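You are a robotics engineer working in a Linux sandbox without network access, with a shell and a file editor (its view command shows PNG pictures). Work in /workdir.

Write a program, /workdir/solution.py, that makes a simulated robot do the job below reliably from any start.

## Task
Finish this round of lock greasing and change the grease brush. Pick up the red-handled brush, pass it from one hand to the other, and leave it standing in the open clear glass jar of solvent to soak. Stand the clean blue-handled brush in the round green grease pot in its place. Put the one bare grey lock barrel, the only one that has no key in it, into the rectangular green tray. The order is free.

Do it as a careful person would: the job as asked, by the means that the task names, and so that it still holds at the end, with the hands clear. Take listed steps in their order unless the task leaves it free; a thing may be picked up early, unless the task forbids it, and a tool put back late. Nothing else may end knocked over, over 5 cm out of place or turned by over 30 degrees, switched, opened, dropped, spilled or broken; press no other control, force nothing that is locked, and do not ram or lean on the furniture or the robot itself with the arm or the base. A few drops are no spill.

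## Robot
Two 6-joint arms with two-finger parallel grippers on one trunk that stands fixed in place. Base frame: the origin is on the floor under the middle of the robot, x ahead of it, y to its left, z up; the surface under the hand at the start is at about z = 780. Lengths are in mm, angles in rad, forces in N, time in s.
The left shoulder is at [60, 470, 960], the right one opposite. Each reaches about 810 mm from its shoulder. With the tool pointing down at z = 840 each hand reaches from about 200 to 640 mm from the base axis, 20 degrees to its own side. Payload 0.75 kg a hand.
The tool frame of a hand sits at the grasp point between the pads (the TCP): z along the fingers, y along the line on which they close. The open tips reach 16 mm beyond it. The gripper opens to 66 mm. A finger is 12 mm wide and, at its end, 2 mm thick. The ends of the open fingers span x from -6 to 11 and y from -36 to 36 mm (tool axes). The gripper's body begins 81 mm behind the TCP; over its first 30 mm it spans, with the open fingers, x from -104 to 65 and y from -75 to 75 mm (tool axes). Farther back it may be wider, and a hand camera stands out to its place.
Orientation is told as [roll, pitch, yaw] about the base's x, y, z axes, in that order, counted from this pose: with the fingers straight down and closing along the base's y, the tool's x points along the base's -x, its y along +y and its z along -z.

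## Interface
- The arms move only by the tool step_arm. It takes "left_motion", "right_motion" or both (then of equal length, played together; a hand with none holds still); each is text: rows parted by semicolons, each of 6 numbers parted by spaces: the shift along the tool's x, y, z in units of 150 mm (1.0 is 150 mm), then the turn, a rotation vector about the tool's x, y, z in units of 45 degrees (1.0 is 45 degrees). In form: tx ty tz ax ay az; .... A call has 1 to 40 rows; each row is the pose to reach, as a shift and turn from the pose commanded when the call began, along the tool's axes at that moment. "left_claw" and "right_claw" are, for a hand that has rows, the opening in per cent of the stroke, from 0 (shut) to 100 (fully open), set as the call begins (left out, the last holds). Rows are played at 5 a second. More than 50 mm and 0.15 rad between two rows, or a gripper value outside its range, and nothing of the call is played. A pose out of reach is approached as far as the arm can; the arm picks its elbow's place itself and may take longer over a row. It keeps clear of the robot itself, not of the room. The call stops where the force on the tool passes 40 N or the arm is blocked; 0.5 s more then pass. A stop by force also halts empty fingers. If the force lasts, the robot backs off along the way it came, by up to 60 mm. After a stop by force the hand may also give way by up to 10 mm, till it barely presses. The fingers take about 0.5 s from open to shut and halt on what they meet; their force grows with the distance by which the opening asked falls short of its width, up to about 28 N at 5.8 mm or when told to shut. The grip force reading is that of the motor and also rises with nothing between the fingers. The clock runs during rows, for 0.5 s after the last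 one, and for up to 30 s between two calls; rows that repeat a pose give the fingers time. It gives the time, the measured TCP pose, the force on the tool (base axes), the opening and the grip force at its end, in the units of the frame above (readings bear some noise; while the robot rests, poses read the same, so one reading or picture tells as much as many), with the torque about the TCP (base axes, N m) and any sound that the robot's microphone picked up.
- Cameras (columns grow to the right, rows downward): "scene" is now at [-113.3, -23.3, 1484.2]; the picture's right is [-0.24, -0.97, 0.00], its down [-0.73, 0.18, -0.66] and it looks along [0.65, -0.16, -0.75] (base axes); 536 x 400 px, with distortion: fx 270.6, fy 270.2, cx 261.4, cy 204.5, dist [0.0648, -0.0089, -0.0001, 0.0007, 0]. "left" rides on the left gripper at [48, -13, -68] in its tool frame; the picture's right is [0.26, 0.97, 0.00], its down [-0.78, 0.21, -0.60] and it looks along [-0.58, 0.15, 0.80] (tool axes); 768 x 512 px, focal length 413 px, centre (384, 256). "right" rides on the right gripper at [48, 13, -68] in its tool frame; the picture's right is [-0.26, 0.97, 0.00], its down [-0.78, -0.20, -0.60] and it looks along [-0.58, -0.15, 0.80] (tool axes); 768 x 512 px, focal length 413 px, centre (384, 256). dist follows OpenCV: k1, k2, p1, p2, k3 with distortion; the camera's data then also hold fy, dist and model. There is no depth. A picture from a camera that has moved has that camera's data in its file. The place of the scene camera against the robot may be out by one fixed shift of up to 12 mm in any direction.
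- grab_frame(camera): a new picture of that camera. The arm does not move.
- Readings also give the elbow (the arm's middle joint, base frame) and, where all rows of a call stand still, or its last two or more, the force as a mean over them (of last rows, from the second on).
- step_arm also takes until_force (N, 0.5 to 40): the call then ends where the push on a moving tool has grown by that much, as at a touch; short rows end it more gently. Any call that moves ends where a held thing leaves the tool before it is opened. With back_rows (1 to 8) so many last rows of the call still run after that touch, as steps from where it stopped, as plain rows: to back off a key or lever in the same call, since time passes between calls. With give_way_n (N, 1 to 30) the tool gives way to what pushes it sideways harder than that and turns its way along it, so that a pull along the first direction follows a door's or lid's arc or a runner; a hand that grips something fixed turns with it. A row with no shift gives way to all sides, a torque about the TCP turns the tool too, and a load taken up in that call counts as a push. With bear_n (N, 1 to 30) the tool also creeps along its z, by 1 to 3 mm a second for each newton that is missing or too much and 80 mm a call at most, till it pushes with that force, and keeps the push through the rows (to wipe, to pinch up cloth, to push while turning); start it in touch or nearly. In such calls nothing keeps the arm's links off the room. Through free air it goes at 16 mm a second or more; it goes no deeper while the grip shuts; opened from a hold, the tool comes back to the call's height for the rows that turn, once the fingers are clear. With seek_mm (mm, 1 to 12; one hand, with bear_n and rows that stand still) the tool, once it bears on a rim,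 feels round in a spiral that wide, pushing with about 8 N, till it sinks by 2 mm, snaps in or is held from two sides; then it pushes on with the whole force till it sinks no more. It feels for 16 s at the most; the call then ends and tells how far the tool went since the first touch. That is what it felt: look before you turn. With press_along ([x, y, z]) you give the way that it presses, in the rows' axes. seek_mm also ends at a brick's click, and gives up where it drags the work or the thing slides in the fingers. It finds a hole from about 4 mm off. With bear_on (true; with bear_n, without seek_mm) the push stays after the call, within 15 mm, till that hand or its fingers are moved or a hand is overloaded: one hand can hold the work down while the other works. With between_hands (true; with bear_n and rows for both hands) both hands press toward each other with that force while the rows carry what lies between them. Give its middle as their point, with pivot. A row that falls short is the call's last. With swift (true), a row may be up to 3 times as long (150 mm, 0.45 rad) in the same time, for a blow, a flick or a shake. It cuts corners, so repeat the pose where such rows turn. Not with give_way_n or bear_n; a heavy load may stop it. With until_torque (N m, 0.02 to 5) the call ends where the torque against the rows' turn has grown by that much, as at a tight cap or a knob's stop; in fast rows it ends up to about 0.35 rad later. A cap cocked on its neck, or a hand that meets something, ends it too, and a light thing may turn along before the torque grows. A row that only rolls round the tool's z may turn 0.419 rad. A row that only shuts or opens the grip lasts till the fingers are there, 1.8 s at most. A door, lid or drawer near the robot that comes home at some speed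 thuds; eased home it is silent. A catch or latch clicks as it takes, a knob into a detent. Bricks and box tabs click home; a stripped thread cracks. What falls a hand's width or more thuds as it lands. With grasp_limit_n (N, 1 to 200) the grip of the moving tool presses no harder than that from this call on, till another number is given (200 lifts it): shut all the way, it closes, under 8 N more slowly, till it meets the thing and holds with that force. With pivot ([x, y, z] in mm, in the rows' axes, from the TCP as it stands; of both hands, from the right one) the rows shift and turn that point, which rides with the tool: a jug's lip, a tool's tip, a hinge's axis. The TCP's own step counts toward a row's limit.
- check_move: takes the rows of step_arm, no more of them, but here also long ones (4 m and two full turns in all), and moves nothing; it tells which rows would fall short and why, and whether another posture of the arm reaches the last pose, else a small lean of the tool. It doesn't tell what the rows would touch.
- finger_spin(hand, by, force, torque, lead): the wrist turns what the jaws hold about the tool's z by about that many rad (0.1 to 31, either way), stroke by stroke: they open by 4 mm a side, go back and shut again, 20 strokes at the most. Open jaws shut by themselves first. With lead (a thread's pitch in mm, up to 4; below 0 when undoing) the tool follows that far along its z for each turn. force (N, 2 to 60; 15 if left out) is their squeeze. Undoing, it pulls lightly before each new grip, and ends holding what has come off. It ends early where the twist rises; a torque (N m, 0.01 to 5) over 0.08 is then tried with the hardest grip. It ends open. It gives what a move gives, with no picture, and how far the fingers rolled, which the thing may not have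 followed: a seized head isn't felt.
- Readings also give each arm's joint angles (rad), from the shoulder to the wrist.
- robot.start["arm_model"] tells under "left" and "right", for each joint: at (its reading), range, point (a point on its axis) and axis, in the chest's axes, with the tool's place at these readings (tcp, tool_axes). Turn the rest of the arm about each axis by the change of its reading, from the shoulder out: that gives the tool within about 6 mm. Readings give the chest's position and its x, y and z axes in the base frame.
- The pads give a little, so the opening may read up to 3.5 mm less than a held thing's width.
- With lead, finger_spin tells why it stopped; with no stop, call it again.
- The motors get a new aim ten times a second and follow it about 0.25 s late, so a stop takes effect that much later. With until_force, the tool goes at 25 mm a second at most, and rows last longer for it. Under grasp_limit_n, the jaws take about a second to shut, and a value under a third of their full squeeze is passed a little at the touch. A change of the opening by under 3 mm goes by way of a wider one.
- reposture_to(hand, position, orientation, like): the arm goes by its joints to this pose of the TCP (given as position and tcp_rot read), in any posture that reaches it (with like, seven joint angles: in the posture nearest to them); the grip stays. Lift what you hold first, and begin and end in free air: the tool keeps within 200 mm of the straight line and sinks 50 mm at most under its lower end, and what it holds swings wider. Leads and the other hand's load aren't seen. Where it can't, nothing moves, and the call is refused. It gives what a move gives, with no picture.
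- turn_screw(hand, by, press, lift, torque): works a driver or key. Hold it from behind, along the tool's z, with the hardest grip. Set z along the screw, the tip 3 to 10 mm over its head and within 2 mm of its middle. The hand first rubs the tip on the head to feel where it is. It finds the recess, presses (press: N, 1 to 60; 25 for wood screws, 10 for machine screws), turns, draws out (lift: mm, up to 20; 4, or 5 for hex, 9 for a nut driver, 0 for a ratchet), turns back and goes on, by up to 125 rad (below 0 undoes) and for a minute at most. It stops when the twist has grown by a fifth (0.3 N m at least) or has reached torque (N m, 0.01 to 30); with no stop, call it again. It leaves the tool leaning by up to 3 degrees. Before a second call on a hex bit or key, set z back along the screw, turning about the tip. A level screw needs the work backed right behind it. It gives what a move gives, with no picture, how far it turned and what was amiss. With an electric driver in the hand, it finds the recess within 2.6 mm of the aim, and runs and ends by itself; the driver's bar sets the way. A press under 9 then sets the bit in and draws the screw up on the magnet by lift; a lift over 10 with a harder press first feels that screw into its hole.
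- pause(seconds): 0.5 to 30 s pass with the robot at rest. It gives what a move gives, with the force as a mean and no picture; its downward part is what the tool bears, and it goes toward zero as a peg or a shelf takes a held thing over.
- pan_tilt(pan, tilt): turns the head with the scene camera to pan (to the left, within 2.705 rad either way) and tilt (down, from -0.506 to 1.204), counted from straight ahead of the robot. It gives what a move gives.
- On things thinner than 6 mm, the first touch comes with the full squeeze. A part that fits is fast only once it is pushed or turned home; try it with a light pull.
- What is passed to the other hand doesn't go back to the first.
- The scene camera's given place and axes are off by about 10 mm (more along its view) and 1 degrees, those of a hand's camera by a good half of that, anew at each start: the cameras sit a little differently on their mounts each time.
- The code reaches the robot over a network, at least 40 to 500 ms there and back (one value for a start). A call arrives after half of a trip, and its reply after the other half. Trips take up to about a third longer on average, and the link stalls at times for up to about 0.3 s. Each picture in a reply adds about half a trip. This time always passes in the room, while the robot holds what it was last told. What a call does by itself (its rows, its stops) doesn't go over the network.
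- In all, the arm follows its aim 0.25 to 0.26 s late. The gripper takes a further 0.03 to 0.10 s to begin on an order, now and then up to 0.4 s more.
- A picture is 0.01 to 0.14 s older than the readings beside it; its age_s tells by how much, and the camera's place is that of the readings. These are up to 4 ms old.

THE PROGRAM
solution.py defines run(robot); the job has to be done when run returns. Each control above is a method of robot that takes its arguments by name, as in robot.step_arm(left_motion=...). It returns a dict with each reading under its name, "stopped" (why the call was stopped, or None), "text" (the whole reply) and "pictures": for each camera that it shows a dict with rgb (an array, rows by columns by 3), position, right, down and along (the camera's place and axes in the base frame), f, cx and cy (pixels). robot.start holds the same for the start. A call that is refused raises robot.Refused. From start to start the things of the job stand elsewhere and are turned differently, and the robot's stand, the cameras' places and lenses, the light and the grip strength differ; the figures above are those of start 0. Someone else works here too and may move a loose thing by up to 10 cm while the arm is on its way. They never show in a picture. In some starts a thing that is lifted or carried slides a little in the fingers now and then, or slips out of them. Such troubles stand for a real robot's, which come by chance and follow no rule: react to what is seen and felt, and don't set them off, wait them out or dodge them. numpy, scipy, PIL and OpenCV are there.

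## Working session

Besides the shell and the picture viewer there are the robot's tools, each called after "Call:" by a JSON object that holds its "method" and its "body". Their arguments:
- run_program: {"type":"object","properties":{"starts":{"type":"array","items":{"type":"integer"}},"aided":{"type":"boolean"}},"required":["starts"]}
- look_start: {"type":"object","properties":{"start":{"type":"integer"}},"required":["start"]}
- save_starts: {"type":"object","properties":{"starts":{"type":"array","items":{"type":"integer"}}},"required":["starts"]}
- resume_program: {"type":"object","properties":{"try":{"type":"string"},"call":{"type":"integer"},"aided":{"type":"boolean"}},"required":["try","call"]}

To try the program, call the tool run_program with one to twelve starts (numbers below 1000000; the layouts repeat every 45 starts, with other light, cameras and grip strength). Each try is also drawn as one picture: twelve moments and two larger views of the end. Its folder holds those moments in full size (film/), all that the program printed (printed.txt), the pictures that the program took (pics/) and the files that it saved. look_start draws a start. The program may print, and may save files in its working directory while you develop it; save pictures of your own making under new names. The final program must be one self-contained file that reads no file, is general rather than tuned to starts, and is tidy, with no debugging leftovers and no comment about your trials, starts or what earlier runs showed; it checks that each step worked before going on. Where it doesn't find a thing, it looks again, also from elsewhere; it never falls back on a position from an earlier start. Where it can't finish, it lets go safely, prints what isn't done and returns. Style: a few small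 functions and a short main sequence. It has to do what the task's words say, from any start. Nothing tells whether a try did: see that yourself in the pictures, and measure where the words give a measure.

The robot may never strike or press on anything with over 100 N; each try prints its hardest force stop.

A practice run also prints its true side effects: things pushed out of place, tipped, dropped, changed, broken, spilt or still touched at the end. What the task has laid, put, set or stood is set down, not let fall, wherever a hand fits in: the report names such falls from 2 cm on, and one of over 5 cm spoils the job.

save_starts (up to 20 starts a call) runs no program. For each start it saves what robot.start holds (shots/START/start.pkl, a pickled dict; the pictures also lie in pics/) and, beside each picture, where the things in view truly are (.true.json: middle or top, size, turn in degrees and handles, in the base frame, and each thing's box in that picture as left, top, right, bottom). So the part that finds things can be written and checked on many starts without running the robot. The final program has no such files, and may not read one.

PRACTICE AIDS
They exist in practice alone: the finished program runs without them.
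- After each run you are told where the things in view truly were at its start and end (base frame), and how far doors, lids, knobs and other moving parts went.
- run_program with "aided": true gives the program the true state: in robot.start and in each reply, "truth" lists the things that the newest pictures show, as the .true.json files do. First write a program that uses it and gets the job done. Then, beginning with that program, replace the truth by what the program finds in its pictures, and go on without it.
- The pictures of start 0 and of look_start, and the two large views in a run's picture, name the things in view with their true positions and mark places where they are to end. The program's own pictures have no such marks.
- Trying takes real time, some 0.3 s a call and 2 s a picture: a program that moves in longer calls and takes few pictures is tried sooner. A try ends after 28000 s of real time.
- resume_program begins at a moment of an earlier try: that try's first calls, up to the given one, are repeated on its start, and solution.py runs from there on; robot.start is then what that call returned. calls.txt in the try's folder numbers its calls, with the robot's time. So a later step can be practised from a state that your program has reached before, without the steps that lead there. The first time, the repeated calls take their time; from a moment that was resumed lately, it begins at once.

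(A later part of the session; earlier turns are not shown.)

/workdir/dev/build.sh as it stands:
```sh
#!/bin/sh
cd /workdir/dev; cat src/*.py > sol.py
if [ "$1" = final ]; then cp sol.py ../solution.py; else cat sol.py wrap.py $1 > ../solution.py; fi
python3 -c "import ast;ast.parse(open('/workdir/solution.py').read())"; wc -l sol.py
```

Call:
{"method": "run_program", "body": {"starts": [9,6,10], "aided": true}}

```text
start 9: the program ran to its end; ended at 544 s after 267 calls; force stops 4, the hardest at 40 N; side effects: none; picture: runs/023_start9/film.png
truly, at the start (base frame, mm): grease brush middle [318.0, -249.0, 784.0], turned -95.0 degrees; wash jar middle [639.0, 88.0, 821.0], turned 156.0 degrees; clean brush middle [437.0, -163.0, 784.0], turned 99.0 degrees; grease pot middle [551.0, -347.0, 814.0], turned -65.0 degrees; lock barrel middle [566.0, -186.0, 786.0], turned 112.0 degrees; parts tray middle [610.0, -73.0, 797.0], turned 22.0 degrees; lock set middle [695.0, -336.0, 789.0], turned 150.0 degrees; sample key middle [610.0, 190.0, 855.0], turned 90.0 degrees; test lock middle [610.0, 196.0, 832.0], turned to 0.0 degrees (shut 0.0, open 90.0); key pair middle [744.0, -398.0, 809.0], turned 79.0 degrees
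truly, at the end (base frame, mm): grease brush middle [680.0, 100.0, 891.0], turned -160.0 degrees; wash jar middle [639.0, 88.0, 821.0], turned 156.0 degrees; clean brush middle [615.0, -350.0, 871.0], turned -175.0 degrees; grease pot middle [553.0, -347.0, 814.0], turned -66.0 degrees; lock barrel middle [611.0, -74.0, 790.0], turned 128.0 degrees; parts tray middle [608.0, -73.0, 797.0], turned 22.0 degrees; grease pump middle [657.0, 500.0, 976.0], slid to -0.0 (shut 0.0, open 22.0); zero key middle [554.0, -564.0, 830.0], slid to -0.0 (shut 0.0, open 6.0)
truly, parts that move: test lock turns from 0 (shut) to 90 (open) degrees: 0 at the start, 0 to 0.3 on the way, 0.3 at the end; grease pump slides from 0 (shut) to 22 (open) mm: -0 at the start, -0 to -0 on the way, -0 at the end; spare key turns from -30 (shut) to 150 (open) degrees: -0 at the start, -0 to -0 on the way, -0 at the end; zero key slides from 0 (shut) to 6 (open) mm: -0 at the start, -0 to -0 on the way, -0 at the end; count key slides from 0 (shut) to 6 (open) mm: -0 at the start, -0 to -0 on the way, -0 at the end
Looking again: the red brush slipped out of the left hand.

start 6: the program ran to its end; ended at 450 s after 230 calls; force stops 1, the hardest at 40 N; side effects: none; picture: runs/023_start6/film.png
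truly, at the start (base frame, mm): grease brush middle [343.0, -161.0, 784.0], turned -94.0 degrees; wash jar middle [472.0, 179.0, 821.0], turned 116.0 degrees; clean brush middle [478.0, -253.0, 784.0], turned -94.0 degrees; grease pot middle [575.0, -396.0, 814.0], turned -123.0 degrees; lock barrel middle [616.0, -185.0, 786.0], turned 112.0 degrees; parts tray middle [649.0, -79.0, 797.0], turned 98.0 degrees
truly, at the end (base frame, mm): grease brush middle [513.0, 168.0, 891.0], turned 166.0 degrees; wash jar middle [472.0, 179.0, 821.0], turned 116.0 degrees; clean brush middle [637.0, -390.0, 870.0], turned -171.0 degrees; grease pot middle [575.0, -396.0, 814.0], turned -123.0 degrees; lock barrel middle [666.0, -87.0, 790.0], turned -149.0 degrees; parts tray middle [649.0, -79.0, 797.0], turned 98.0 degrees
truly, parts that move: test lock turns from 0 (shut) to 90 (open) degrees: 0 at the start, 0 to 0 on the way, 0 at the end; spare key turns from -30 (shut) to 150 (open) degrees: -0 at the start, -0 to -0 on the way, -0 at the end; grease pump slides from 0 (shut) to 22 (open) mm: -0 at the start, -0 to -0 on the way, -0 at the end; zero key slides from 0 (shut) to 6 (open) mm: -0 at the start, -0 to -0 on the way, -0 at the end; count key slides from 0 (shut) to 6 (open) mm: -0 at the start, -0 to -0 on the way, -0 at the end
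Looking again: the red brush slipped out of the right hand.

start 10: the program ran to its end; ended at 396 s after 193 calls; force stops 1, the hardest at 40 N; side effects: none; picture: runs/023_start10/film.png
truly, at the start (base frame, mm): grease brush middle [310.0, -213.0, 784.0], turned 88.0 degrees; wash jar middle [428.0, 89.0, 821.0], turned 38.0 degrees; clean brush middle [412.0, -237.0, 784.0], turned 91.0 degrees; grease pot middle [517.0, -339.0, 814.0], turned -88.0 degrees; lock barrel middle [566.0, -136.0, 786.0], turned 112.0 degrees; parts tray middle [602.0, -25.0, 797.0], turned 177.0 degrees; sample key middle [610.0, 240.0, 855.0], turned 90.0 degrees; test lock middle [610.0, 246.0, 832.0], turned to 0.0 degrees (shut 0.0, open 90.0)
truly, at the end (base frame, mm): grease brush middle [465.0, 111.0, 891.0], turned -155.0 degrees; wash jar middle [428.0, 89.0, 821.0], turned 38.0 degrees; clean brush middle [579.0, -331.0, 871.0], turned -166.0 degrees; grease pot middle [517.0, -339.0, 814.0], turned -87.0 degrees; lock barrel middle [598.0, -37.0, 790.0], turned 86.0 degrees; parts tray middle [602.0, -25.0, 797.0], turned 178.0 degrees; zero key middle [554.0, -514.0, 830.0], slid to -0.0 (shut 0.0, open 6.0); count key middle [554.0, -543.0, 830.0], slid to -0.0 (shut 0.0, open 6.0)
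truly, parts that move: test lock turns from 0 (shut) to 90 (open) degrees: 0 at the start, 0 to 0 on the way, 0 at the end; grease pump slides from 0 (shut) to 22 (open) mm: -0 at the start, -0 to -0 on the way, -0 at the end; spare key turns from -30 (shut) to 150 (open) degrees: -0 at the start, -0 to -0 on the way, -0 at the end; zero key slides from 0 (shut) to 6 (open) mm: -0 at the start, -0 to -0 on the way, -0 at the end; count key slides from 0 (shut) to 6 (open) mm: -0 at the start, -0 to -0 on the way, -0 at the end
Looking again: the red brush slipped out of the left hand.
```

```bash
cd /workdir/runs; grep -n -E "==|!!|stop|force" 023_start9/out.txt | cut -c1-230; cd ../dev; ./build.sh
```

```text
44:== pick_up right barrel
58:45 r t102.9 n3 o0 [ 558.9 -184.4  795.5] low-0.5 lag [0. 0. 0.] 0.0 F [-6. -3.  1.] w 23.9 stopped in row 1 (right hand): the force on the tool passed its limit at 40 N (the readings are from after the stop); the commanded pose
59:46 r t104.4 n3 o0 [ 558.8 -184.8  795.7] low-0.3 lag [-0.1 -0.4  0.2] 0.2 F [-8. -6. -0.] w 12.3   ['stops so far: 1, the hardest at 40 N'] 
60:47 r t105.8 n4  [ 558.7 -184.9  810.3] low14.2 lag [ -4.5  -3.  -19.7] 1.8 F [ 9.  5. -7.] w 12.3   ['stops so far: 1, the hardest at 40 N'] ([565.0, -186.0, 801.0], 122.0, 87, [794.0, 809.0])
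61:48 r t107.3 n4  [ 559.1 -184.6  825.7] low29.6 lag [ -4.4  -2.9 -20.8] 2.0 F [-2. -1. -9.] w 12.3   ['stops so far: 1, the hardest at 40 N'] ([566.0, -186.0, 817.0], 123.0, 87, [809.0, 825.0])
62:49 r t108.6 n3  [ 560.4 -183.7  840.5] low44.5 lag [ -2.9  -1.8 -20.3] 1.9 F [ 5.  3. -8.] w 12.3   ['stops so far: 1, the hardest at 40 N'] ([567.0, -185.0, 831.0], 124.0, 87, [824.0, 839.0])
63:50 r t109.9 n3  [ 564.2 -206.5  886.1] low89.9 lag [ -3.5   0.7 -20.1] 1.8 F [-1. -0. -8.] w 12.1   ['stops so far: 1, the hardest at 40 N'] ([571.0, -209.0, 877.0], 90.0, 86, [869.0, 885.0])
64:== put_in_tray right
66:51 r t113.3 n8  [ 593.5 -116.   870.6] low73.6 lag [  0.2  -3.2 -18.6] 2.0 F [27. 18. -2.] w 12.1   ['stops so far: 1, the hardest at 40 N'] ([604.0, -115.0, 863.0], -152.0, 87, [852.0, 873.0])
68:52 l t118.8 n24 o66 [454.2  91.5 992.7] low195.2 lag [-1.2  2.5  1.8] 0.5 F [-16.  15.  -4.] w 66.0   ['stops so far: 1, the hardest at 40 N'] 
72:54 r t121.6 n2  [ 591.2 -116.2  869.8] low72.7 lag [ -0.2  -3.3 -19.5] 2.0 F [27. 18. -3.] w 12.1   ['stops so far: 1, the hardest at 40 N'] ([602.0, -115.0, 862.0], -152.0, 87, [851.0, 872.0])
73:55 r t123.1 n4  [599.6 -78.9 846.4] low49.4 lag [ 0.5 -2.5  6.4] 0.4 F [-25. -19.  -0.] w 12.1   ['stops so far: 1, the hardest at 40 N'] ([610.0, -78.0, 839.0], -152.0, 87, [828.0, 849.0])
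74:56 r t124.1 n2  [602.  -76.4 829.2] low32.1 lag [ 2.9  0.1 11.2] 0.7 F [5. 3. 6.] w 12.1   ['stops so far: 1, the hardest at 40 N'] ([613.0, -76.0, 821.0], -152.0, 87, [811.0, 832.0])
75:57 r t125.4 n3  [600.7 -76.8 817.3] low20.2 lag [ 3.1 -0.1 10.9] 1.1 F [5. 3. 5.] w 12.1   ['stops so far: 1, the hardest at 40 N'] ([611.0, -76.0, 810.0], -152.0, 87, [799.0, 820.0])
76:58 r t126.6 n3  [597.5 -77.5 801.5] low4.4 lag [ 1.7 -1.   6.2] 0.8 F [-18. -14.   3.] w 12.1   ['stops so far: 1, the hardest at 40 N'] ([608.0, -77.0, 794.0], -151.0, 87, [783.0, 804.0])
77:59 r t127.7 n2  [598.6 -76.3 800.8] low3.8 lag [ 1.2 -0.8 10. ] 0.7 F [-23. -16.   6.] w 12.1   ['stops so far: 1, the hardest at 40 N'] ([609.0, -76.0, 793.0], -151.0, 87, [783.0, 804.0])
78:60 r t128.7 n1  [598.7 -76.2 800.8] low3.8 lag [ 1.3 -0.7  6.2] 0.7 F [-3. -2.  5.] w 12.1   ['stops so far: 1, the hardest at 40 N'] ([609.0, -76.0, 793.0], -151.0, 87, [783.0, 804.0])
79:61 r t130.1 n3 o18 [599.7 -74.8 802.4] low4.1 lag [2.3 0.7 7.9] 1.1 F [14. 11.  5.] w 18.0   ['stops so far: 1, the hardest at 40 N'] ([611.0, -74.0, 790.0], 128.0, 88, [783.0, 798.0])
80:62 r t131.6 n4  [598.6 -75.5 816.5] low18.1 lag [ -4.   -4.  -25.3] 2.4 F [ 1.  1. -8.] w 18.4   ['stops so far: 1, the hardest at 40 N'] 
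81:63 r t133.0 n4  [599.9 -74.7 829.7] low31.2 lag [ -3.4  -3.7 -25.9] 2.6 F [ 4.  1. -8.] w 18.4   ['stops so far: 1, the hardest at 40 N'] 
82:64 r t134.5 n4  [599.7 -74.8 842.8] low44.4 lag [ -3.   -3.4 -26.5] 2.5 F [-2. -1. -8.] w 18.4   ['stops so far: 1, the hardest at 40 N'] 
83:65 r t135.7 n3  [ 590.  -110.6  887.6] low89.2 lag [ -1.5   2.4 -16.5] 1.2 F [24. 17. -2.] w 18.4   ['stops so far: 1, the hardest at 40 N'] 
84:66 l t141.2 n24 o66 [ 253.8  399.8 1099. ] low302.6 lag [ 3.8 -0.3 -1.8] 1.2 F [ 9. -5.  6.] w 66.0   ['stops so far: 1, the hardest at 40 N'] 
85:67 r t146.8 n24 o66 [ 343.1 -346.4 1094.8] low297.7 lag [ 0.5  1.6 -0.5] 0.6 F [11.  5.  5.] w 65.6   ['stops so far: 1, the hardest at 40 N'] 
86:68 r t149.0 n8 o66 [ 241.7 -400.7 1100.2] low303.5 lag [-0.1  0.9  0.5] 1.0 F [9. 5. 6.] w 65.6   ['stops so far: 1, the hardest at 40 N'] 
88:69 r t154.1 n22 o66 [ 441.4 -169.6 1042.9] low246.5 lag [-2.7 -2.5  5.4] 0.8 F [-17. -14.  -8.] w 65.6   ['stops so far: 1, the hardest at 40 N'] 
92:71 l t156.4 n2 o66 [ 251.9  400.9 1098.5] low302.1 lag [ 1.9  0.7 -2.3] 1.2 F [ 6. -1.  0.] w 66.0   ['stops so far: 1, the hardest at 40 N'] 
93:72 r t161.5 n22 o66 [ 241.2 -399.5 1099. ] low302.3 lag [-0.6  2.1 -0.7] 0.9 F [8. 6. 7.] w 65.6   ['stops so far: 1, the hardest at 40 N'] 
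95:== differ True 15
96:74 l t162.9 n2 o66 [ 251.5  401.1 1098.6] low302.2 lag [ 1.5  0.9 -2.2] 1.2 F [ 4. -2.  1.] w 66.0   ['stops so far: 1, the hardest at 40 N'] 
97:75 r t163.9 n2 o66 [ 240.9 -399.7 1098.7] low302.0 lag [-0.9  1.9 -1. ] 0.9 F [7. 3. 4.] w 65.6   ['stops so far: 1, the hardest at 40 N'] 
99:77 l t167.6 n14 o66 [ 316.5  203.  1062.7] low266.4 lag [-1.4  3.3  2.8] 0.7 F [-9. 10. -6.] w 66.0   ['stops so far: 1, the hardest at 40 N'] 
101:79 l t171.3 n14 o66 [ 316.9   41.8 1043.6] low247.1 lag [-1.   2.1  3.6] 0.9 F [-13.  21. -10.] w 66.0   ['stops so far: 1, the hardest at 40 N'] 
103:81 l t174.9 n13 o66 [ 425.7   68.9 1014.5] low221.6 lag [-2.2 -0.8  4.5] 1.0 F [-5.  3.  3.] w 66.0   ['stops so far: 1, the hardest at 40 N'] 
105:83 l t178.2 n12 o66 [ 429.1   89.9 1001.8] low204.4 lag [  1.3   0.1 -18.2] 2.1 F [ 14. -11.   1.] w 66.0   ['stops so far: 1, the hardest at 40 N'] 
107:85 l t184.0 n24 o66 [ 447.6  178.1 1005.7] low208.4 lag [  1.2  -2.5 -14.2] 2.0 F [ 8. -7. -3.] w 66.0   ['stops so far: 1, the hardest at 40 N'] 
108:86 l t185.8 n6 o66 [ 449.8  195.9 1006.2] low209.3 lag [  2.   -3.9 -13.8] 1.6 F [ 18. -12.   0.] w 66.0   ['stops so far: 1, the hardest at 40 N'] 
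110:88 l t189.6 n14 o66 [ 467.5  111.2 1011.6] low218.7 lag [-0.4  1.5  1.6] 0.9 F [-9. 15. -1.] w 66.0   ['stops so far: 1, the hardest at 40 N'] 
112:90 l t195.4 n24 o66 [ 309.1  378.  1098.7] low298.2 lag [ 2.7 -1.2 -2.6] 1.2 F [11. -7.  6.] w 66.0   ['stops so far: 1, the hardest at 40 N'] 
113:91 l t197.2 n6 o66 [ 253.7  400.2 1098.8] low302.6 lag [ 3.7  0.1 -2. ] 0.8 F [ 9. -5.  6.] w 66.0   ['stops so far: 1, the hardest at 40 N'] 
114:92 r t200.7 n14 o66 [ 314.1 -202.8 1063.6] low267.4 lag [-3.7 -3.   3.7] 0.5 F [ -7. -10.  -6.] w 65.6   ['stops so far: 1, the hardest at 40 N'] 
116:94 r t203.8 n11 o66 [ 297.1  -62.1 1043.3] low247.2 lag [-0.8 -2.4  3.5] 0.9 F [ -9. -20.  -9.] w 65.6   ['stops so far: 1, the hardest at 40 N'] 
118:96 r t207.4 n13 o66 [ 426.6  -69.8 1014. ] low221.1 lag [-1.2 -0.   4.2] 0.9 F [-21. -12.  -5.] w 65.6   ['stops so far: 1, the hardest at 40 N'] 
120:98 r t210.7 n12 o66 [ 427.7  -89.9 1006.6] low209.9 lag [ -0.1  -0.1 -13.5] 1.4 F [14. 12.  2.] w 65.6   ['stops so far: 1, the hardest at 40 N'] 
122:100 r t216.5 n24 o66 [ 447.  -177.7 1009.5] low213.0 lag [  0.5   3.  -10.5] 1.0 F [18. 15.  4.] w 65.6   ['stops so far: 1, the hardest at 40 N'] 
123:101 r t218.3 n6 o66 [ 448.7 -196.3 1010.7] low214.4 lag [ 0.8  3.6 -9.4] 0.9 F [18. 13.  4.] w 65.6   ['stops so far: 1, the hardest at 40 N'] 
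125:103 r t222.1 n14 o66 [ 465.3 -112.7 1014.1] low221.4 lag [-2.5 -3.   4.1] 0.8 F [-12. -19.  -3.] w 65.6   ['stops so far: 1, the hardest at 40 N'] 
127:105 r t227.8 n24 o66 [ 299.6 -380.4 1100.4] low300.3 lag [-0.2  2.2  0.9] 0.7 F [10.  6.  6.] w 65.6   ['stops so far: 1, the hardest at 40 N'] 
128:106 r t229.7 n6 o66 [ 241.3 -400.2 1101.3] low304.6 lag [-0.5  1.4  1.6] 0.9 F [9. 5. 6.] w 65.6   ['stops so far: 1, the hardest at 40 N'] 
137:== pick_up right red brush 110
139:107 r t239.1 n17 o66 [ 309.2 -290.3  895. ] low98.2 lag [2. 1. 6.] 1.4 F [3. 1. 7.] w 65.6   ['stops so far: 1, the hardest at 40 N'] 
143:109 r t240.5 n2 o66 [ 308.3 -289.8  894.6] low97.9 lag [0.9 0.4 5.8] 1.3 F [ 1. -0.  6.] w 65.6   ['stops so far: 1, the hardest at 40 N'] 
144:110 r t241.9 n4 o32 [ 310.8 -265.1  840.5] low44.2 lag [0.9 0.2 6.7] 1.2 F [-2. -3.  4.] w 31.5   ['stops so far: 1, the hardest at 40 N'] 
145:111 r t243.0 n2  [ 313.8 -262.9  819.1] low22.7 lag [3.9 2.5 7.4] 1.5 F [3. 1. 6.] w 31.5   ['stops so far: 1, the hardest at 40 N'] 
146:112 r t244.3 n3  [ 311.8 -263.1  809.1] low12.8 lag [4.  3.7 7.4] 1.7 F [2. 3. 6.] w 31.5   ['stops so far: 1, the hardest at 40 N'] 
147:113 r t245.6 n3  [ 309.2 -265.6  799.3] low3.3 lag [3.6 3.4 7.6] 1.6 F [2. 3. 6.] w 31.5   ['stops so far: 1, the hardest at 40 N'] 
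148:114 r t247.0 n3  [ 308.5 -266.7  795.8] low-0.3 lag [ 2.4  2.1 12.3] 1.4 F [-8. -5. 26.] w 31.5   ['stops so far: 1, the hardest at 40 N'] 
149:115 r t247.9 n1  [ 308.5 -266.7  795.9] low-0.2 lag [2.4 2.1 7.7] 1.4 F [-4. -4. 15.] w 31.5   ['stops so far: 1, the hardest at 40 N'] 
150:116 r t249.3 n3 o0 [ 308.7 -266.4  796. ] low-0.1 lag [2.6 2.3 7.8] 1.4 F [-3. -1. 13.] w 6.5   ['stops so far: 1, the hardest at 40 N'] 
151:117 r t250.8 n4  [ 308.7 -266.   811.1] low15.1 lag [-2.6 -1.9 -5.2] 0.7 F [ 1.  2. -9.] w 6.4   ['stops so far: 1, the hardest at 40 N'] ([316.0, -248.0, 799.0], -94.0, 2, [795.0, 804.0])
152:118 r t252.2 n4  [ 309.4 -267.2  824.7] low28.6 lag [-2.6 -3.2 -6.6] 0.6 F [ -1.  -2. -10.] w 6.4   ['stops so far: 1, the hardest at 40 N'] ([317.0, -249.0, 813.0], -95.0, 2, [809.0, 817.0])
153:119 r t253.7 n4  [ 308.5 -265.9  840.6] low44.6 lag [-3.3 -3.4 -6. ] 0.7 F [ -0.  -1. -10.] w 6.4   ['stops so far: 1, the hardest at 40 N'] ([316.0, -248.0, 829.0], -95.0, 2, [824.0, 833.0])
154:120 r t255.1 n4  [ 303.7 -290.5  897.7] low101.7 lag [-3.7 -0.3 -6.3] 0.4 F [ -1.   0. -10.] w 6.4   ['stops so far: 1, the hardest at 40 N'] ([311.0, -272.0, 886.0], -95.0, 2, [880.0, 891.0])
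155:== hand_over right
156:121 l t256.2 n2 o66 [ 250.3  400.9 1099.2] low302.9 lag [ 0.3  0.7 -1.6] 0.9 F [ 2. -1. -0.] w 66.0   ['stops so far: 1, the hardest at 40 N'] 
158:122 r t260.4 n17  [396.1 -61.  933.3] low142.4 lag [-3.9 -1.1  3.4] 1.0 F [-11.  -8.   4.] w 6.4   ['stops so far: 1, the hardest at 40 N'] ([419.0, -50.0, 928.0], -179.0, 62, [919.0, 937.0])
160:123 l t265.5 n22 o66 [453.9  41.7 983.7] low167.0 lag [-1.   2.1  3.4] 0.6 F [-13.   9.   2.] w 66.0   ['stops so far: 1, the hardest at 40 N'] 
164:125 l t267.5 n2 o66 [454.2  41.4 984. ] low167.3 lag [-0.8  2.4  3.4] 0.5 F [-11.   9.   2.] w 66.0   ['stops so far: 1, the hardest at 40 N'] 
165:126 l t268.8 n3  [453.  -11.6 953.3] low136.6 lag [-2.7  1.4  2.6] 0.5 F [-13.  11.   2.] w 66.0   ['stops so far: 1, the hardest at 40 N'] 
166:127 l t270.2 n4  [454.7 -23.7 945.6] low128.9 lag [-2.3  0.9  2.4] 0.4 F [-12.  11.   3.] w 66.0   ['stops so far: 1, the hardest at 40 N'] 
167:128 l t271.7 n4  [456.8 -34.5 938.9] low122.2 lag [-1.3  1.2  3.1] 0.8 F [-14.  14.   3.] w 66.0   ['stops so far: 1, the hardest at 40 N'] 
168:129 l t272.9 n3  [455.8 -41.8 935.9] low119.2 lag [-1.8  0.5  4.1] 0.7 F [-14.  13.   1.] w 66.0   ['stops so far: 1, the hardest at 40 N'] 
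169:130 l t274.2 n3  [456.  -47.8 928.9] low112.1 lag [-1.8  0.5  2.2] 0.6 F [-14.  13.   4.] w 66.0   ['stops so far: 1, the hardest at 40 N'] 
170:131 l t275.8 n3 o0 [456.5 -48.7 930. ] low140.9 lag [-1.3 -0.4  3.3] 0.9 F [-10.  10.   3.] w 2.3   ['stops so far: 1, the hardest at 40 N'] 
171:132 r t277.7 n3 o12 [398.5 -60.2 933.7] low140.1 lag [-1.4 -0.3  3.8] 1.0 F [1. 2. 1.] w 12.4   ['stops so far: 1, the hardest at 40 N'] ([421.0, -50.0, 927.0], -179.0, 62, [918.0, 937.0])
172:133 r t279.3 n3 o66 [398.5 -60.3 933.7] low116.9 lag [-1.4 -0.4  3.8] 1.0 F [1. 1. 1.] w 66.1   ['stops so far: 1, the hardest at 40 N'] 
173:134 r t280.8 n4  [400.9 -69.  947. ] low130.1 lag [ 0.4  1.9 -9.6] 0.7 F [13. 11. -6.] w 66.1   ['stops so far: 1, the hardest at 40 N'] 
174:135 r t282.2 n4  [ 398.6 -134.9  972.9] low156.2 lag [ 0.6  3.3 -5.9] 0.4 F [13.  8. -4.] w 66.1   ['stops so far: 1, the hardest at 40 N'] 
175:136 r t286.9 n20 o66 [ 239.7 -400.9 1098.9] low302.1 lag [-2.1  0.6 -0.9] 0.5 F [ 6.  4. -2.] w 66.1   ['stops so far: 1, the hardest at 40 N'] 
176:== INJECT red brush stand_in
177:== stand_in left jar
179:139 l t294.3 n14  [ 707.   128.2 1054.4] low265.0 lag [-2.6 -2.7 -3.5] 1.0 F [-16.   5.   3.] w 0.2   ['stops so far: 1, the hardest at 40 N'] 
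180:!! Looking again: the red brush slipped out of the left hand.
181:140 l t299.8 n24 o66 [ 362.3  275.  1107.2] low298.3 lag [ 2.4 -1.8 -5.2] 1.1 F [13. -6.  5.] w 65.6   ['stops so far: 1, the hardest at 40 N'] 
182:141 l t302.2 n9 o66 [ 252.4  400.1 1099.5] low303.1 lag [ 2.4  0.  -1.3] 1.1 F [10. -4.  5.] w 65.6   ['stops so far: 1, the hardest at 40 N'] 
183:142 r t303.3 n2 o66 [ 239.  -402.1 1099.6] low302.8 lag [-2.8 -0.6 -0.2] 0.5 F [5. 2. 0.] w 66.1   ['stops so far: 1, the hardest at 40 N'] 
185:144 l t306.7 n12 o66 [ 339.2  253.6 1059.9] low263.5 lag [-3.4  3.7 -0.1] 0.8 F [-9.  9. -4.] w 65.6   ['stops so far: 1, the hardest at 40 N'] 
187:146 l t310.7 n15 o66 [ 362.7   71.7 1043.2] low246.9 lag [0.1 1.8 3.2] 0.6 F [-14.  20. -10.] w 65.6   ['stops so far: 1, the hardest at 40 N'] 
189:148 l t314.2 n13 o66 [ 451.7  119.2 1014.8] low221.9 lag [-1.  -0.7  4.8] 1.0 F [ 2. -1.  5.] w 65.6   ['stops so far: 1, the hardest at 40 N'] 
191:150 l t317.5 n12 o66 [ 454.   138.8 1005.7] low208.3 lag [  1.4  -1.1 -14.2] 2.0 F [ 21. -14.   6.] w 65.6   ['stops so far: 1, the hardest at 40 N'] 
193:152 l t323.4 n24 o66 [ 472.   227.9 1004.4] low207.0 lag [  0.9  -2.9 -15.3] 2.0 F [ 8. -5. -2.] w 65.6   ['stops so far: 1, the hardest at 40 N'] 
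194:153 l t325.2 n6 o66 [ 474.4  246.6 1005.3] low208.3 lag [  1.9  -3.2 -14.6] 1.8 F [ 19. -11.   2.] w 65.6   ['stops so far: 1, the hardest at 40 N'] 
196:155 l t330.4 n21 o66 [ 492.2  160.6 1014.2] low220.9 lag [-0.4  0.7  4.2] 1.4 F [-1.  1.  4.] w 65.6   ['stops so far: 1, the hardest at 40 N'] 
198:157 l t336.1 n24 o66 [ 289.7  390.2 1094.9] low296.0 lag [ 4.2 -1.7 -3.8] 1.2 F [11. -5.  6.] w 65.6   ['stops so far: 1, the hardest at 40 N'] 
199:158 l t337.5 n4 o66 [ 254.   398.7 1098. ] low301.8 lag [ 4.  -1.4 -2.8] 0.8 F [10. -5.  5.] w 65.6   ['stops so far: 1, the hardest at 40 N'] 
200:159 r t340.6 n12 o66 [ 337.5 -252.9 1064.3] low268.2 lag [-5.1 -3.1  4.4] 0.3 F [-9. -9. -6.] w 66.1   ['stops so far: 1, the hardest at 40 N'] 
202:161 r t343.9 n12 o66 [ 341.6  -91.4 1043.2] low247.1 lag [-1.  -1.5  3.4] 0.9 F [-11. -18.  -9.] w 66.1   ['stops so far: 1, the hardest at 40 N'] 
204:163 r t347.5 n13 o66 [ 449.9 -121.4 1015.2] low222.2 lag [-2.7 -1.5  5.3] 0.9 F [-14.  -7.  -1.] w 66.1   ['stops so far: 1, the hardest at 40 N'] 
206:165 r t350.9 n12 o66 [ 454.  -140.1 1008.8] low212.0 lag [  1.4  -0.2 -11.3] 1.5 F [21. 16.  6.] w 66.1   ['stops so far: 1, the hardest at 40 N'] 
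208:167 r t356.8 n24 o66 [ 470.6 -227.4 1010.8] low214.0 lag [-0.5  3.5 -9.1] 1.0 F [15. 10.  2.] w 66.1   ['stops so far: 1, the hardest at 40 N'] 
209:168 r t358.7 n6 o66 [ 473.6 -247.8 1011.8] low215.5 lag [ 0.9  2.2 -8.3] 0.6 F [19. 11.  3.] w 66.1   ['stops so far: 1, the hardest at 40 N'] 
211:170 r t364.2 n22 o66 [ 490.8 -160.7 1019.1] low225.9 lag [-1.9 -0.9  9.2] 1.4 F [2. 1. 5.] w 66.1   ['stops so far: 1, the hardest at 40 N'] 
213:172 r t370.0 n24 o66 [ 279.1 -392.8 1097.6] low299.0 lag [0.8 1.8 0.4] 0.7 F [10.  6.  6.] w 66.1   ['stops so far: 1, the hardest at 40 N'] 
214:173 r t371.4 n4 o66 [ 241.1 -400.6 1100.7] low304.0 lag [-0.7  1.   1. ] 0.8 F [10.  5.  6.] w 66.1   ['stops so far: 1, the hardest at 40 N'] 
223:== pick_up left red brush 155
225:174 l t382.9 n24 o66 [422.3  13.1 947.6] low147.8 lag [-2.7  2.1  1.9] 0.6 F [-11.  18.  -3.] w 65.6   ['stops so far: 1, the hardest at 40 N'] 
226:175 l t384.5 n5 o66 [397.8 -59.9 892.3] low91.0 lag [-0.9  0.5  2.6] 0.4 F [-11.  21.   0.] w 65.6   ['stops so far: 1, the hardest at 40 N'] 
230:177 l t385.9 n2 o66 [399.2 -61.6 893.1] low91.6 lag [-2.8 -1.2  2.8] 0.3 F [-14.  24.   0.] w 65.6   ['stops so far: 1, the hardest at 40 N'] 
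231:178 l t387.3 n4 o32 [450.6 -75.2 859. ] low59.3 lag [-2.3 -2.2  4.5] 0.1 F [-14.  24.   0.] w 31.8   ['stops so far: 1, the hardest at 40 N'] 
232:179 l t388.4 n2  [449.8 -75.2 833.5] low33.8 lag [-3.1 -2.3  1. ] 0.5 F [ 5. -9.  3.] w 31.8   ['stops so far: 1, the hardest at 40 N'] 
233:180 l t389.7 n3  [450.1 -72.3 819. ] low19.4 lag [-3.4 -1.9  1.4] 0.7 F [ 0. -2.  3.] w 31.8   ['stops so far: 1, the hardest at 40 N'] 
234:181 l t391.0 n2  [453.8 -73.4 820.6] low20.9 lag [-2.5 -2.3  2.4] 0.7 F [-11.  18.   3.] w 31.8   ['stops so far: 1, the hardest at 40 N'] 
235:182 l t392.2 n3  [454.1 -72.7 815.1] low15.3 lag [-1.3 -2.   6. ] 0.7 F [ 2. -5.  5.] w 31.8   ['stops so far: 1, the hardest at 40 N'] 
236:183 l t393.1 n1  [453.8 -72.1 813.2] low13.5 lag [-1.6 -1.4  0.5] 0.6 F [-16.  26.   2.] w 31.8   ['stops so far: 1, the hardest at 40 N'] 
237:184 l t394.5 n3 o0 [453.7 -72.2 813.3] low15.0 lag [-1.7 -1.5  0.6] 0.6 F [-8. 15.  2.] w 5.4   ['stops so far: 1, the hardest at 40 N'] 
238:185 l t396.2 n4  [453.2 -72.3 824.8] low26.5 lag [ -4.7   2.3 -27.1] 2.5 F [ 19. -32.  -5.] w 5.4   ['stops so far: 1, the hardest at 40 N'] ([451.0, -70.0, 815.0], 173.0, 142, [788.0, 842.0])
239:186 l t397.7 n4  [453.8 -71.9 840.4] low42.1 lag [ -4.3   2.  -27.3] 2.4 F [ 15. -26.  -6.] w 5.4   ['stops so far: 1, the hardest at 40 N'] ([452.0, -70.0, 831.0], 173.0, 143, [803.0, 859.0])
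240:187 l t399.2 n4  [452.9 -70.9 846. ] low47.7 lag [-2.6 -1.1 -3.9] 0.5 F [-12.  20.  -1.] w 5.4   ['stops so far: 1, the hardest at 40 N'] ([451.0, -69.0, 836.0], 173.0, 142, [809.0, 863.0])
241:188 l t400.6 n4  [400.8 -60.1 880.2] low82.0 lag [ -1.3   0.3 -25.1] 2.2 F [ 15. -28.  -2.] w 5.4   ['stops so far: 1, the hardest at 40 N'] ([398.0, -58.0, 871.0], 173.0, 142, [846.0, 895.0])
242:== stand_in left jar
244:189 l t406.2 n24  [482.4 -53.7 951.3] low159.4 lag [-2.5 -1.8  2. ] 0.6 F [-1. -0.  4.] w 5.4   ['stops so far: 1, the hardest at 40 N'] ([478.0, -54.0, 944.0], 143.0, 151, [884.0, 1003.0])
245:190 l t410.1 n16  [ 690.4  125.5 1028.8] low244.9 lag [-1.3 -2.   1.2] 0.9 F [3. 0. 4.] w 5.4   ['stops so far: 1, the hardest at 40 N'] ([693.0, 119.0, 1021.0], -149.0, 110, [907.0, 1136.0])
247:191 r t415.0 n21 o66 [ 440.3  -52.  1075.3] low277.0 lag [-3.3 -2.4  5.8] 0.6 F [-4. -7. -0.] w 66.1   ['stops so far: 1, the hardest at 40 N'] 
252:193 l t417.6 n4  [700.  117.5 996.9] low210.0 lag [  2.1   0.2 -36.1] 3.0 F [ 1.  2. -9.] w 5.4   ['stops so far: 1, the hardest at 40 N'] ([703.0, 113.0, 988.0], -161.0, 118, [876.0, 1100.0])
253:194 l t418.7 n2  [ 699.   117.9 1004.8] low218.6 lag [1.  0.7 1.7] 0.8 F [-2.  1.  5.] w 5.4   ['stops so far: 1, the hardest at 40 N'] ([702.0, 113.0, 996.0], -158.0, 116, [882.0, 1111.0])
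254:195 l t419.9 n3  [698.7 116.8 991.2] low204.8 lag [ 0.9 -0.1  1.3] 0.9 F [-9.  4.  5.] w 5.4   ['stops so far: 1, the hardest at 40 N'] ([702.0, 112.0, 983.0], -159.0, 116, [869.0, 1097.0])
255:196 l t421.2 n3  [698.  117.  983.6] low197.4 lag [ 0.6 -0.6  2.4] 0.8 F [ 2. -0.  5.] w 5.4   ['stops so far: 1, the hardest at 40 N'] ([701.0, 112.0, 975.0], -158.0, 115, [860.0, 1090.0])
256:197 l t422.4 n3  [696.8 115.9 970.6] low184.2 lag [-0.6 -1.9  0.8] 0.9 F [-9.  4.  5.] w 5.4   ['stops so far: 1, the hardest at 40 N'] ([700.0, 111.0, 962.0], -160.0, 116, [848.0, 1077.0])
257:198 l t423.8 n4  [694.  115.8 957.4] low171.0 lag [ 1.1 -0.6  2.7] 0.8 F [ 4. -1.  5.] w 5.4   ['stops so far: 1, the hardest at 40 N'] ([697.0, 111.0, 949.0], -160.0, 116, [834.0, 1064.0])
258:199 l t425.3 n4  [687.8 113.8 943.9] low157.5 lag [1.2 0.1 3.7] 0.8 F [ 4. -2.  5.] w 5.4   ['stops so far: 1, the hardest at 40 N'] ([691.0, 109.0, 935.0], -160.0, 116, [821.0, 1050.0])
259:200 l t426.5 n3  [683.2 111.3 933.1] low146.7 lag [ 1.3 -0.6  4.1] 0.8 F [ 3. -0.  6.] w 5.4   ['stops so far: 1, the hardest at 40 N'] ([687.0, 106.0, 925.0], -160.0, 116, [810.0, 1039.0])
263:202 l t428.8 n3  [680.3 111.1 925.1] low138.7 lag [ 0.9 -0.   4.7] 0.6 F [ 4. -0.  5.] w 5.4   ['stops so far: 1, the hardest at 40 N'] ([684.0, 106.0, 917.0], -160.0, 116, [802.0, 1031.0])
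264:203 l t430.0 n3  [677.5 109.  918.3] low132.1 lag [ 0.3 -0.7  5.8] 0.8 F [-11.   5.   9.] w 5.4   ['stops so far: 1, the hardest at 40 N'] ([681.0, 104.0, 910.0], -159.0, 115, [795.0, 1025.0])
265:204 l t431.5 n4  [677.1 108.9 918.6] low132.6 lag [ 5.6  0.9 18.3] 1.8 F [12. -4.  9.] w 5.4   ['stops so far: 1, the hardest at 40 N'] ([681.0, 104.0, 910.0], -157.0, 114, [794.0, 1026.0])
266:205 l t433.6 n3 o11 [677.  108.8 918.8] low131.4 lag [ 5.5  0.8 18.5] 1.8 F [ 4. -2. -1.] w 11.1   ['stops so far: 1, the hardest at 40 N'] ([678.0, 99.0, 897.0], -160.0, 117, [782.0, 1012.0])
267:206 l t435.6 n3 o66 [676.6 109.  918.8] low118.3 lag [ 5.1  1.  18.5] 1.9 F [ 2. -3.  1.] w 65.9   ['stops so far: 1, the hardest at 40 N'] 
268:207 l t436.9 n4  [674.5 109.7 921.7] low121.1 lag [0. 0. 0.] 0.0 F [-15.   6.   4.] w 65.9 stopped in row 3 (left hand): the force on the tool passed its limit at 40 N (the readings are from after the stop); the commanded pose
269:208 l t438.3 n4  [672.4 111.1 927.5] low127.3 lag [0. 0. 0.] 0.0 F [-16.   7.   5.] w 65.9 stopped in row 4 (left hand): the force on the tool passed its limit at 40 N (the readings are from after the stop); the commanded pose
270:209 l t439.7 n4  [670.3 111.7 930.9] low131.0 lag [0. 0. 0.] 0.0 F [-14.   6.   5.] w 65.9 stopped in row 4 (left hand): the force on the tool passed its limit at 40 N (the readings are from after the stop); the commanded pose
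271:210 l t441.1 n4  [665.  117.3 934.9] low135.3 lag [  0.7  -2.9 -13. ] 1.0 F [ 19. -10.  -6.] w 65.9   ['heard: snap', 'stops so far: 4, the hardest at 40 N'] 
272:211 l t442.8 n5  [657.1 130.  925.4] low125.3 lag [ 0.6 -2.1 -9.7] 1.0 F [13. -7. -6.] w 65.9   ['stops so far: 4, the hardest at 40 N'] 
273:212 l t444.2 n4  [650.4 135.  918.7] low119.1 lag [ 1.9 -5.6 13.2] 1.9 F [ 17. -10.   2.] w 65.9   ['stops so far: 4, the hardest at 40 N'] 
274:213 l t445.4 n3  [619.1 164.9 913.1] low113.6 lag [ 2.2 -9.8  9.4] 1.6 F [ 15. -10.   0.] w 65.3   ['stops so far: 4, the hardest at 40 N'] 
277:216 r t450.9 n21 o66 [ 239.7 -400.8 1102.1] low305.0 lag [-2.1  0.7  2.4] 1.5 F [9. 5. 6.] w 66.1   ['stops so far: 4, the hardest at 40 N'] 
279:217 l t456.4 n24 o66 [ 415.9  115.6 1006.3] low193.5 lag [  2.2   1.1 -16.9] 2.0 F [ 3. -0. -8.] w 66.0   ['heard: pop', 'stops so far: 4, the hardest at 40 N'] 
280:218 l t459.1 n10 o66 [ 450.8  203.  1076.1] low278.9 lag [  3.1  -1.4 -14.9] 1.7 F [ 3. -1. -7.] w 66.0   ['stops so far: 4, the hardest at 40 N'] 
283:220 l t463.7 n18 o66 [ 251.3  399.3 1101. ] low304.8 lag [ 1.3 -0.8  0.2] 0.8 F [11. -6.  6.] w 66.0   ['stops so far: 4, the hardest at 40 N'] 
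284:221 r t464.7 n2 o66 [ 237.5 -401.6 1101.2] low304.2 lag [-4.3 -0.1  1.5] 1.4 F [5. 3. 1.] w 66.1   ['stops so far: 4, the hardest at 40 N'] 
286:== differ False 7
289:== pick_up right blue brush 155
291:223 r t470.6 n24 o66 [ 429.1 -169.7  897.4] low101.1 lag [-2.4 -3.1  9.2] 0.7 F [-13. -12.   0.] w 66.1   ['stops so far: 4, the hardest at 40 N'] 
292:224 r t471.4 n1 o66 [ 430.  -168.9  897.2] low100.7 lag [-1.6 -2.3  9. ] 1.0 F [-10.  -9.   3.] w 66.1   ['stops so far: 4, the hardest at 40 N'] 
296:226 r t472.8 n2 o66 [ 430.2 -168.7  897.2] low100.7 lag [-1.5 -1.6  8.3] 1.0 F [-8. -8.  2.] w 66.1   ['stops so far: 4, the hardest at 40 N'] 
297:227 r t474.2 n4 o32 [ 436.  -188.   847.2] low50.7 lag [ 0.6  3.9 13.4] 1.7 F [3. 3. 6.] w 32.0   ['stops so far: 4, the hardest at 40 N'] 
298:228 r t475.3 n2  [ 436.1 -188.1  826.1] low29.6 lag [ 0.8  3.8 14.4] 1.7 F [2. 3. 5.] w 32.0   ['stops so far: 4, the hardest at 40 N'] 
299:229 r t476.7 n4  [ 433.4 -191.4  809. ] low13.0 lag [-1.1  2.6 10.7] 1.0 F [-8. -5.  3.] w 32.0   ['stops so far: 4, the hardest at 40 N'] 
300:230 r t477.9 n3  [ 435.6 -191.6  800.1] low4.1 lag [-0.6  3.  12. ] 1.3 F [-7. -4.  4.] w 32.0   ['stops so far: 4, the hardest at 40 N'] 
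301:231 r t479.3 n3  [ 436.5 -191.9  795.6] low-0.5 lag [ 0.9  3.1 16.7] 1.5 F [-7. -4. 13.] w 32.8   ['stops so far: 4, the hardest at 40 N'] 
302:232 r t480.1 n1  [ 436.2 -191.9  795.7] low-0.4 lag [ 0.6  3.  12.1] 1.4 F [-12.  -7.   5.] w 32.2   ['stops so far: 4, the hardest at 40 N'] 
303:233 r t481.6 n3 o0 [ 435.4 -192.2  795.6] low-0.4 lag [-0.2  2.7 12. ] 1.2 F [-4. -2.  7.] w 5.7   ['stops so far: 4, the hardest at 40 N'] 
304:234 r t483.0 n4  [ 437.  -191.5  817.2] low21.1 lag [-5.8 -2.1 -7.9] 1.1 F [-0. -0. -8.] w 5.7   ['stops so far: 4, the hardest at 40 N'] ([438.0, -162.0, 805.0], 99.0, 1, [800.0, 811.0])
305:235 r t484.1 n2  [ 438.2 -190.9  831.7] low35.6 lag [-5.  -2.1 -8.9] 0.9 F [ 0. -1. -9.] w 5.7   ['stops so far: 4, the hardest at 40 N'] ([439.0, -161.0, 820.0], 99.0, 1, [815.0, 825.0])
306:236 r t485.1 n2  [ 437.8 -190.4  847.1] low51.0 lag [-4.3 -1.6 -8.1] 1.0 F [ -2.  -1. -10.] w 5.7   ['stops so far: 4, the hardest at 40 N'] ([439.0, -161.0, 835.0], 99.0, 1, [830.0, 841.0])
307:237 r t486.4 n3  [ 429.1 -170.3  894.7] low98.5 lag [-2.5 -3.2 -9.5] 0.9 F [-0. -1. -8.] w 5.7   ['stops so far: 4, the hardest at 40 N'] ([430.0, -141.0, 882.0], 99.0, 1, [877.0, 888.0])
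308:== stand_in right pot
310:238 r t491.9 n24  [ 575.6 -264.1  965.8] low171.3 lag [-4.5  2.  -9.5] 1.9 F [ 4. -0. -5.] w 5.6   ['stops so far: 4, the hardest at 40 N'] ([556.0, -249.0, 952.0], 170.0, 48, [916.0, 987.0])
311:239 r t494.5 n10  [ 637.2 -358.2 1012.6] low217.6 lag [-3.   1.1 -9.8] 1.4 F [15. -1. -3.] w 5.6   ['stops so far: 4, the hardest at 40 N'] ([632.0, -346.0, 985.0], 176.0, 66, [879.0, 1090.0])
313:240 l t499.8 n23 o66 [ 320.6  -10.  1134.5] low336.2 lag [-1.   3.1  2.6] 0.5 F [ -9.  20. -10.] w 66.0   ['stops so far: 4, the hardest at 40 N'] 
318:242 r t502.2 n3  [ 639.1 -360.6 1027.5] low232.1 lag [-4.7 -0.6  3.9] 0.9 F [-16.   2.  -3.] w 5.6   ['stops so far: 4, the hardest at 40 N'] ([632.0, -349.0, 998.0], 179.0, 64, [893.0, 1103.0])
319:243 r t503.2 n2  [ 641.3 -360.1 1008.1] low212.9 lag [-2.5 -0.1 14.7] 1.5 F [1. 0. 6.] w 5.6   ['stops so far: 4, the hardest at 40 N'] ([635.0, -348.0, 979.0], 179.0, 65, [872.0, 1085.0])
320:244 r t504.5 n3  [ 641.2 -359.9  995.2] low199.9 lag [-2.9  0.  12.4] 1.4 F [-6.  1.  2.] w 5.6   ['stops so far: 4, the hardest at 40 N'] ([634.0, -348.0, 966.0], 179.0, 64, [860.0, 1072.0])
321:245 r t505.7 n3  [ 643.1 -361.   988.8] low193.4 lag [-2.1 -0.9 14.6] 1.3 F [ 4. -2.  6.] w 5.6   ['stops so far: 4, the hardest at 40 N'] ([636.0, -349.0, 959.0], 179.0, 64, [854.0, 1065.0])
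322:246 r t507.2 n4  [ 643.2 -359.7  976.1] low180.7 lag [-1.7 -0.6 14.6] 1.6 F [ 0. -2.  5.] w 5.6   ['stops so far: 4, the hardest at 40 N'] ([636.0, -348.0, 947.0], 180.0, 64, [841.0, 1052.0])
323:247 r t508.4 n3  [ 643.6 -359.6  964.6] low169.1 lag [-1.6 -0.3 13.9] 1.6 F [-0. -2.  5.] w 5.6   ['stops so far: 4, the hardest at 40 N'] ([636.0, -348.0, 935.0], 180.0, 63, [831.0, 1040.0])
324:248 r t509.8 n4  [ 640.4 -359.4  952.7] low157.1 lag [-1.8  0.  14.8] 1.5 F [ 4. -2.  5.] w 5.6   ['stops so far: 4, the hardest at 40 N'] ([633.0, -348.0, 923.0], -180.0, 63, [819.0, 1028.0])
325:249 r t511.3 n4  [ 637.9 -358.3  937.4] low141.9 lag [-1.7  1.6 13.4] 1.5 F [-4.  1.  3.] w 5.6   ['stops so far: 4, the hardest at 40 N'] ([631.0, -347.0, 908.0], -180.0, 63, [803.0, 1013.0])
329:251 r t513.6 n3  [ 637.8 -363.7  931.4] low135.8 lag [-1.7  1.8 12.8] 1.5 F [-4.  1.  4.] w 5.6   ['stops so far: 4, the hardest at 40 N'] ([630.0, -352.0, 902.0], -179.0, 63, [797.0, 1006.0])
330:252 r t515.0 n3  [ 636.  -367.7  923.6] low128.0 lag [-3.3  3.5 10. ] 1.1 F [-16.   2.   3.] w 5.6   ['stops so far: 4, the hardest at 40 N'] ([628.0, -356.0, 895.0], -179.0, 62, [793.0, 997.0])
331:253 r t516.2 n3  [ 631.5 -369.3  926.6] low131.1 lag [ -3.3   3.6 -10.6] 1.5 F [18. -1. -6.] w 5.6   ['stops so far: 4, the hardest at 40 N'] ([625.0, -358.0, 897.0], -179.0, 63, [791.0, 1002.0])
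332:254 r t517.5 n3 o12 [ 631.1 -369.6  926.5] low129.6 lag [ -3.7   3.3 -10.7] 1.6 F [10. -1. -7.] w 11.5   ['stops so far: 4, the hardest at 40 N'] ([615.0, -350.0, 871.0], -175.0, 58, [781.0, 962.0])
333:255 r t519.1 n3 o66 [ 630.8 -370.9  926.4] low117.5 lag [ -4.    2.  -10.8] 1.7 F [ 1.  2. -7.] w 66.0   ['stops so far: 4, the hardest at 40 N'] 
334:256 r t520.6 n4  [ 627.  -380.4  943.5] low135.1 lag [-1.2  2.1 -8.4] 1.6 F [17. -0. -4.] w 66.0   ['stops so far: 4, the hardest at 40 N'] 
335:257 r t522.0 n4  [ 617.6 -390.4  948. ] low139.6 lag [-1.   1.5 -8.8] 1.4 F [19. -0. -6.] w 66.0   ['stops so far: 4, the hardest at 40 N'] 
336:258 r t523.2 n3  [ 611.5 -399.8  954. ] low145.5 lag [-0.1  0.8 -8. ] 1.5 F [18. -2. -5.] w 66.0   ['stops so far: 4, the hardest at 40 N'] 
337:259 r t524.5 n3  [ 584.5 -433.7  964.7] low155.3 lag [-1.2  0.7 -6.9] 1.5 F [17. -2. -4.] w 66.0   ['stops so far: 4, the hardest at 40 N'] 
340:262 l t530.3 n23 o66 [ 252.2  399.6 1099.1] low303.0 lag [ 2.2 -0.5 -1.7] 0.6 F [10. -5.  5.] w 66.0   ['stops so far: 4, the hardest at 40 N'] 
342:263 r t535.7 n23 o66 [ 526.8 -437.7 1116.9] low320.3 lag [-4.5 -2.6  3.1] 1.3 F [-20.  -6. -14.] w 66.0   ['stops so far: 4, the hardest at 40 N'] 
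345:265 l t537.0 n2 o66 [ 251.   400.6 1098.9] low302.8 lag [ 1.   0.5 -1.9] 0.4 F [ 8. -3.  2.] w 66.0   ['stops so far: 4, the hardest at 40 N'] 
346:266 r t542.5 n24 o66 [ 283.6 -403.5 1119.6] low322.8 lag [-1.5 -1.5  3.4] 0.7 F [10.  2.  8.] w 66.0   ['stops so far: 4, the hardest at 40 N'] 
347:267 r t544.1 n5 o66 [ 238.3 -403.1 1102.3] low305.4 lag [-3.5 -1.7  2.5] 0.7 F [9. 2. 8.] w 66.0   ['stops so far: 4, the hardest at 40 N'] 
1092 sol.py
```

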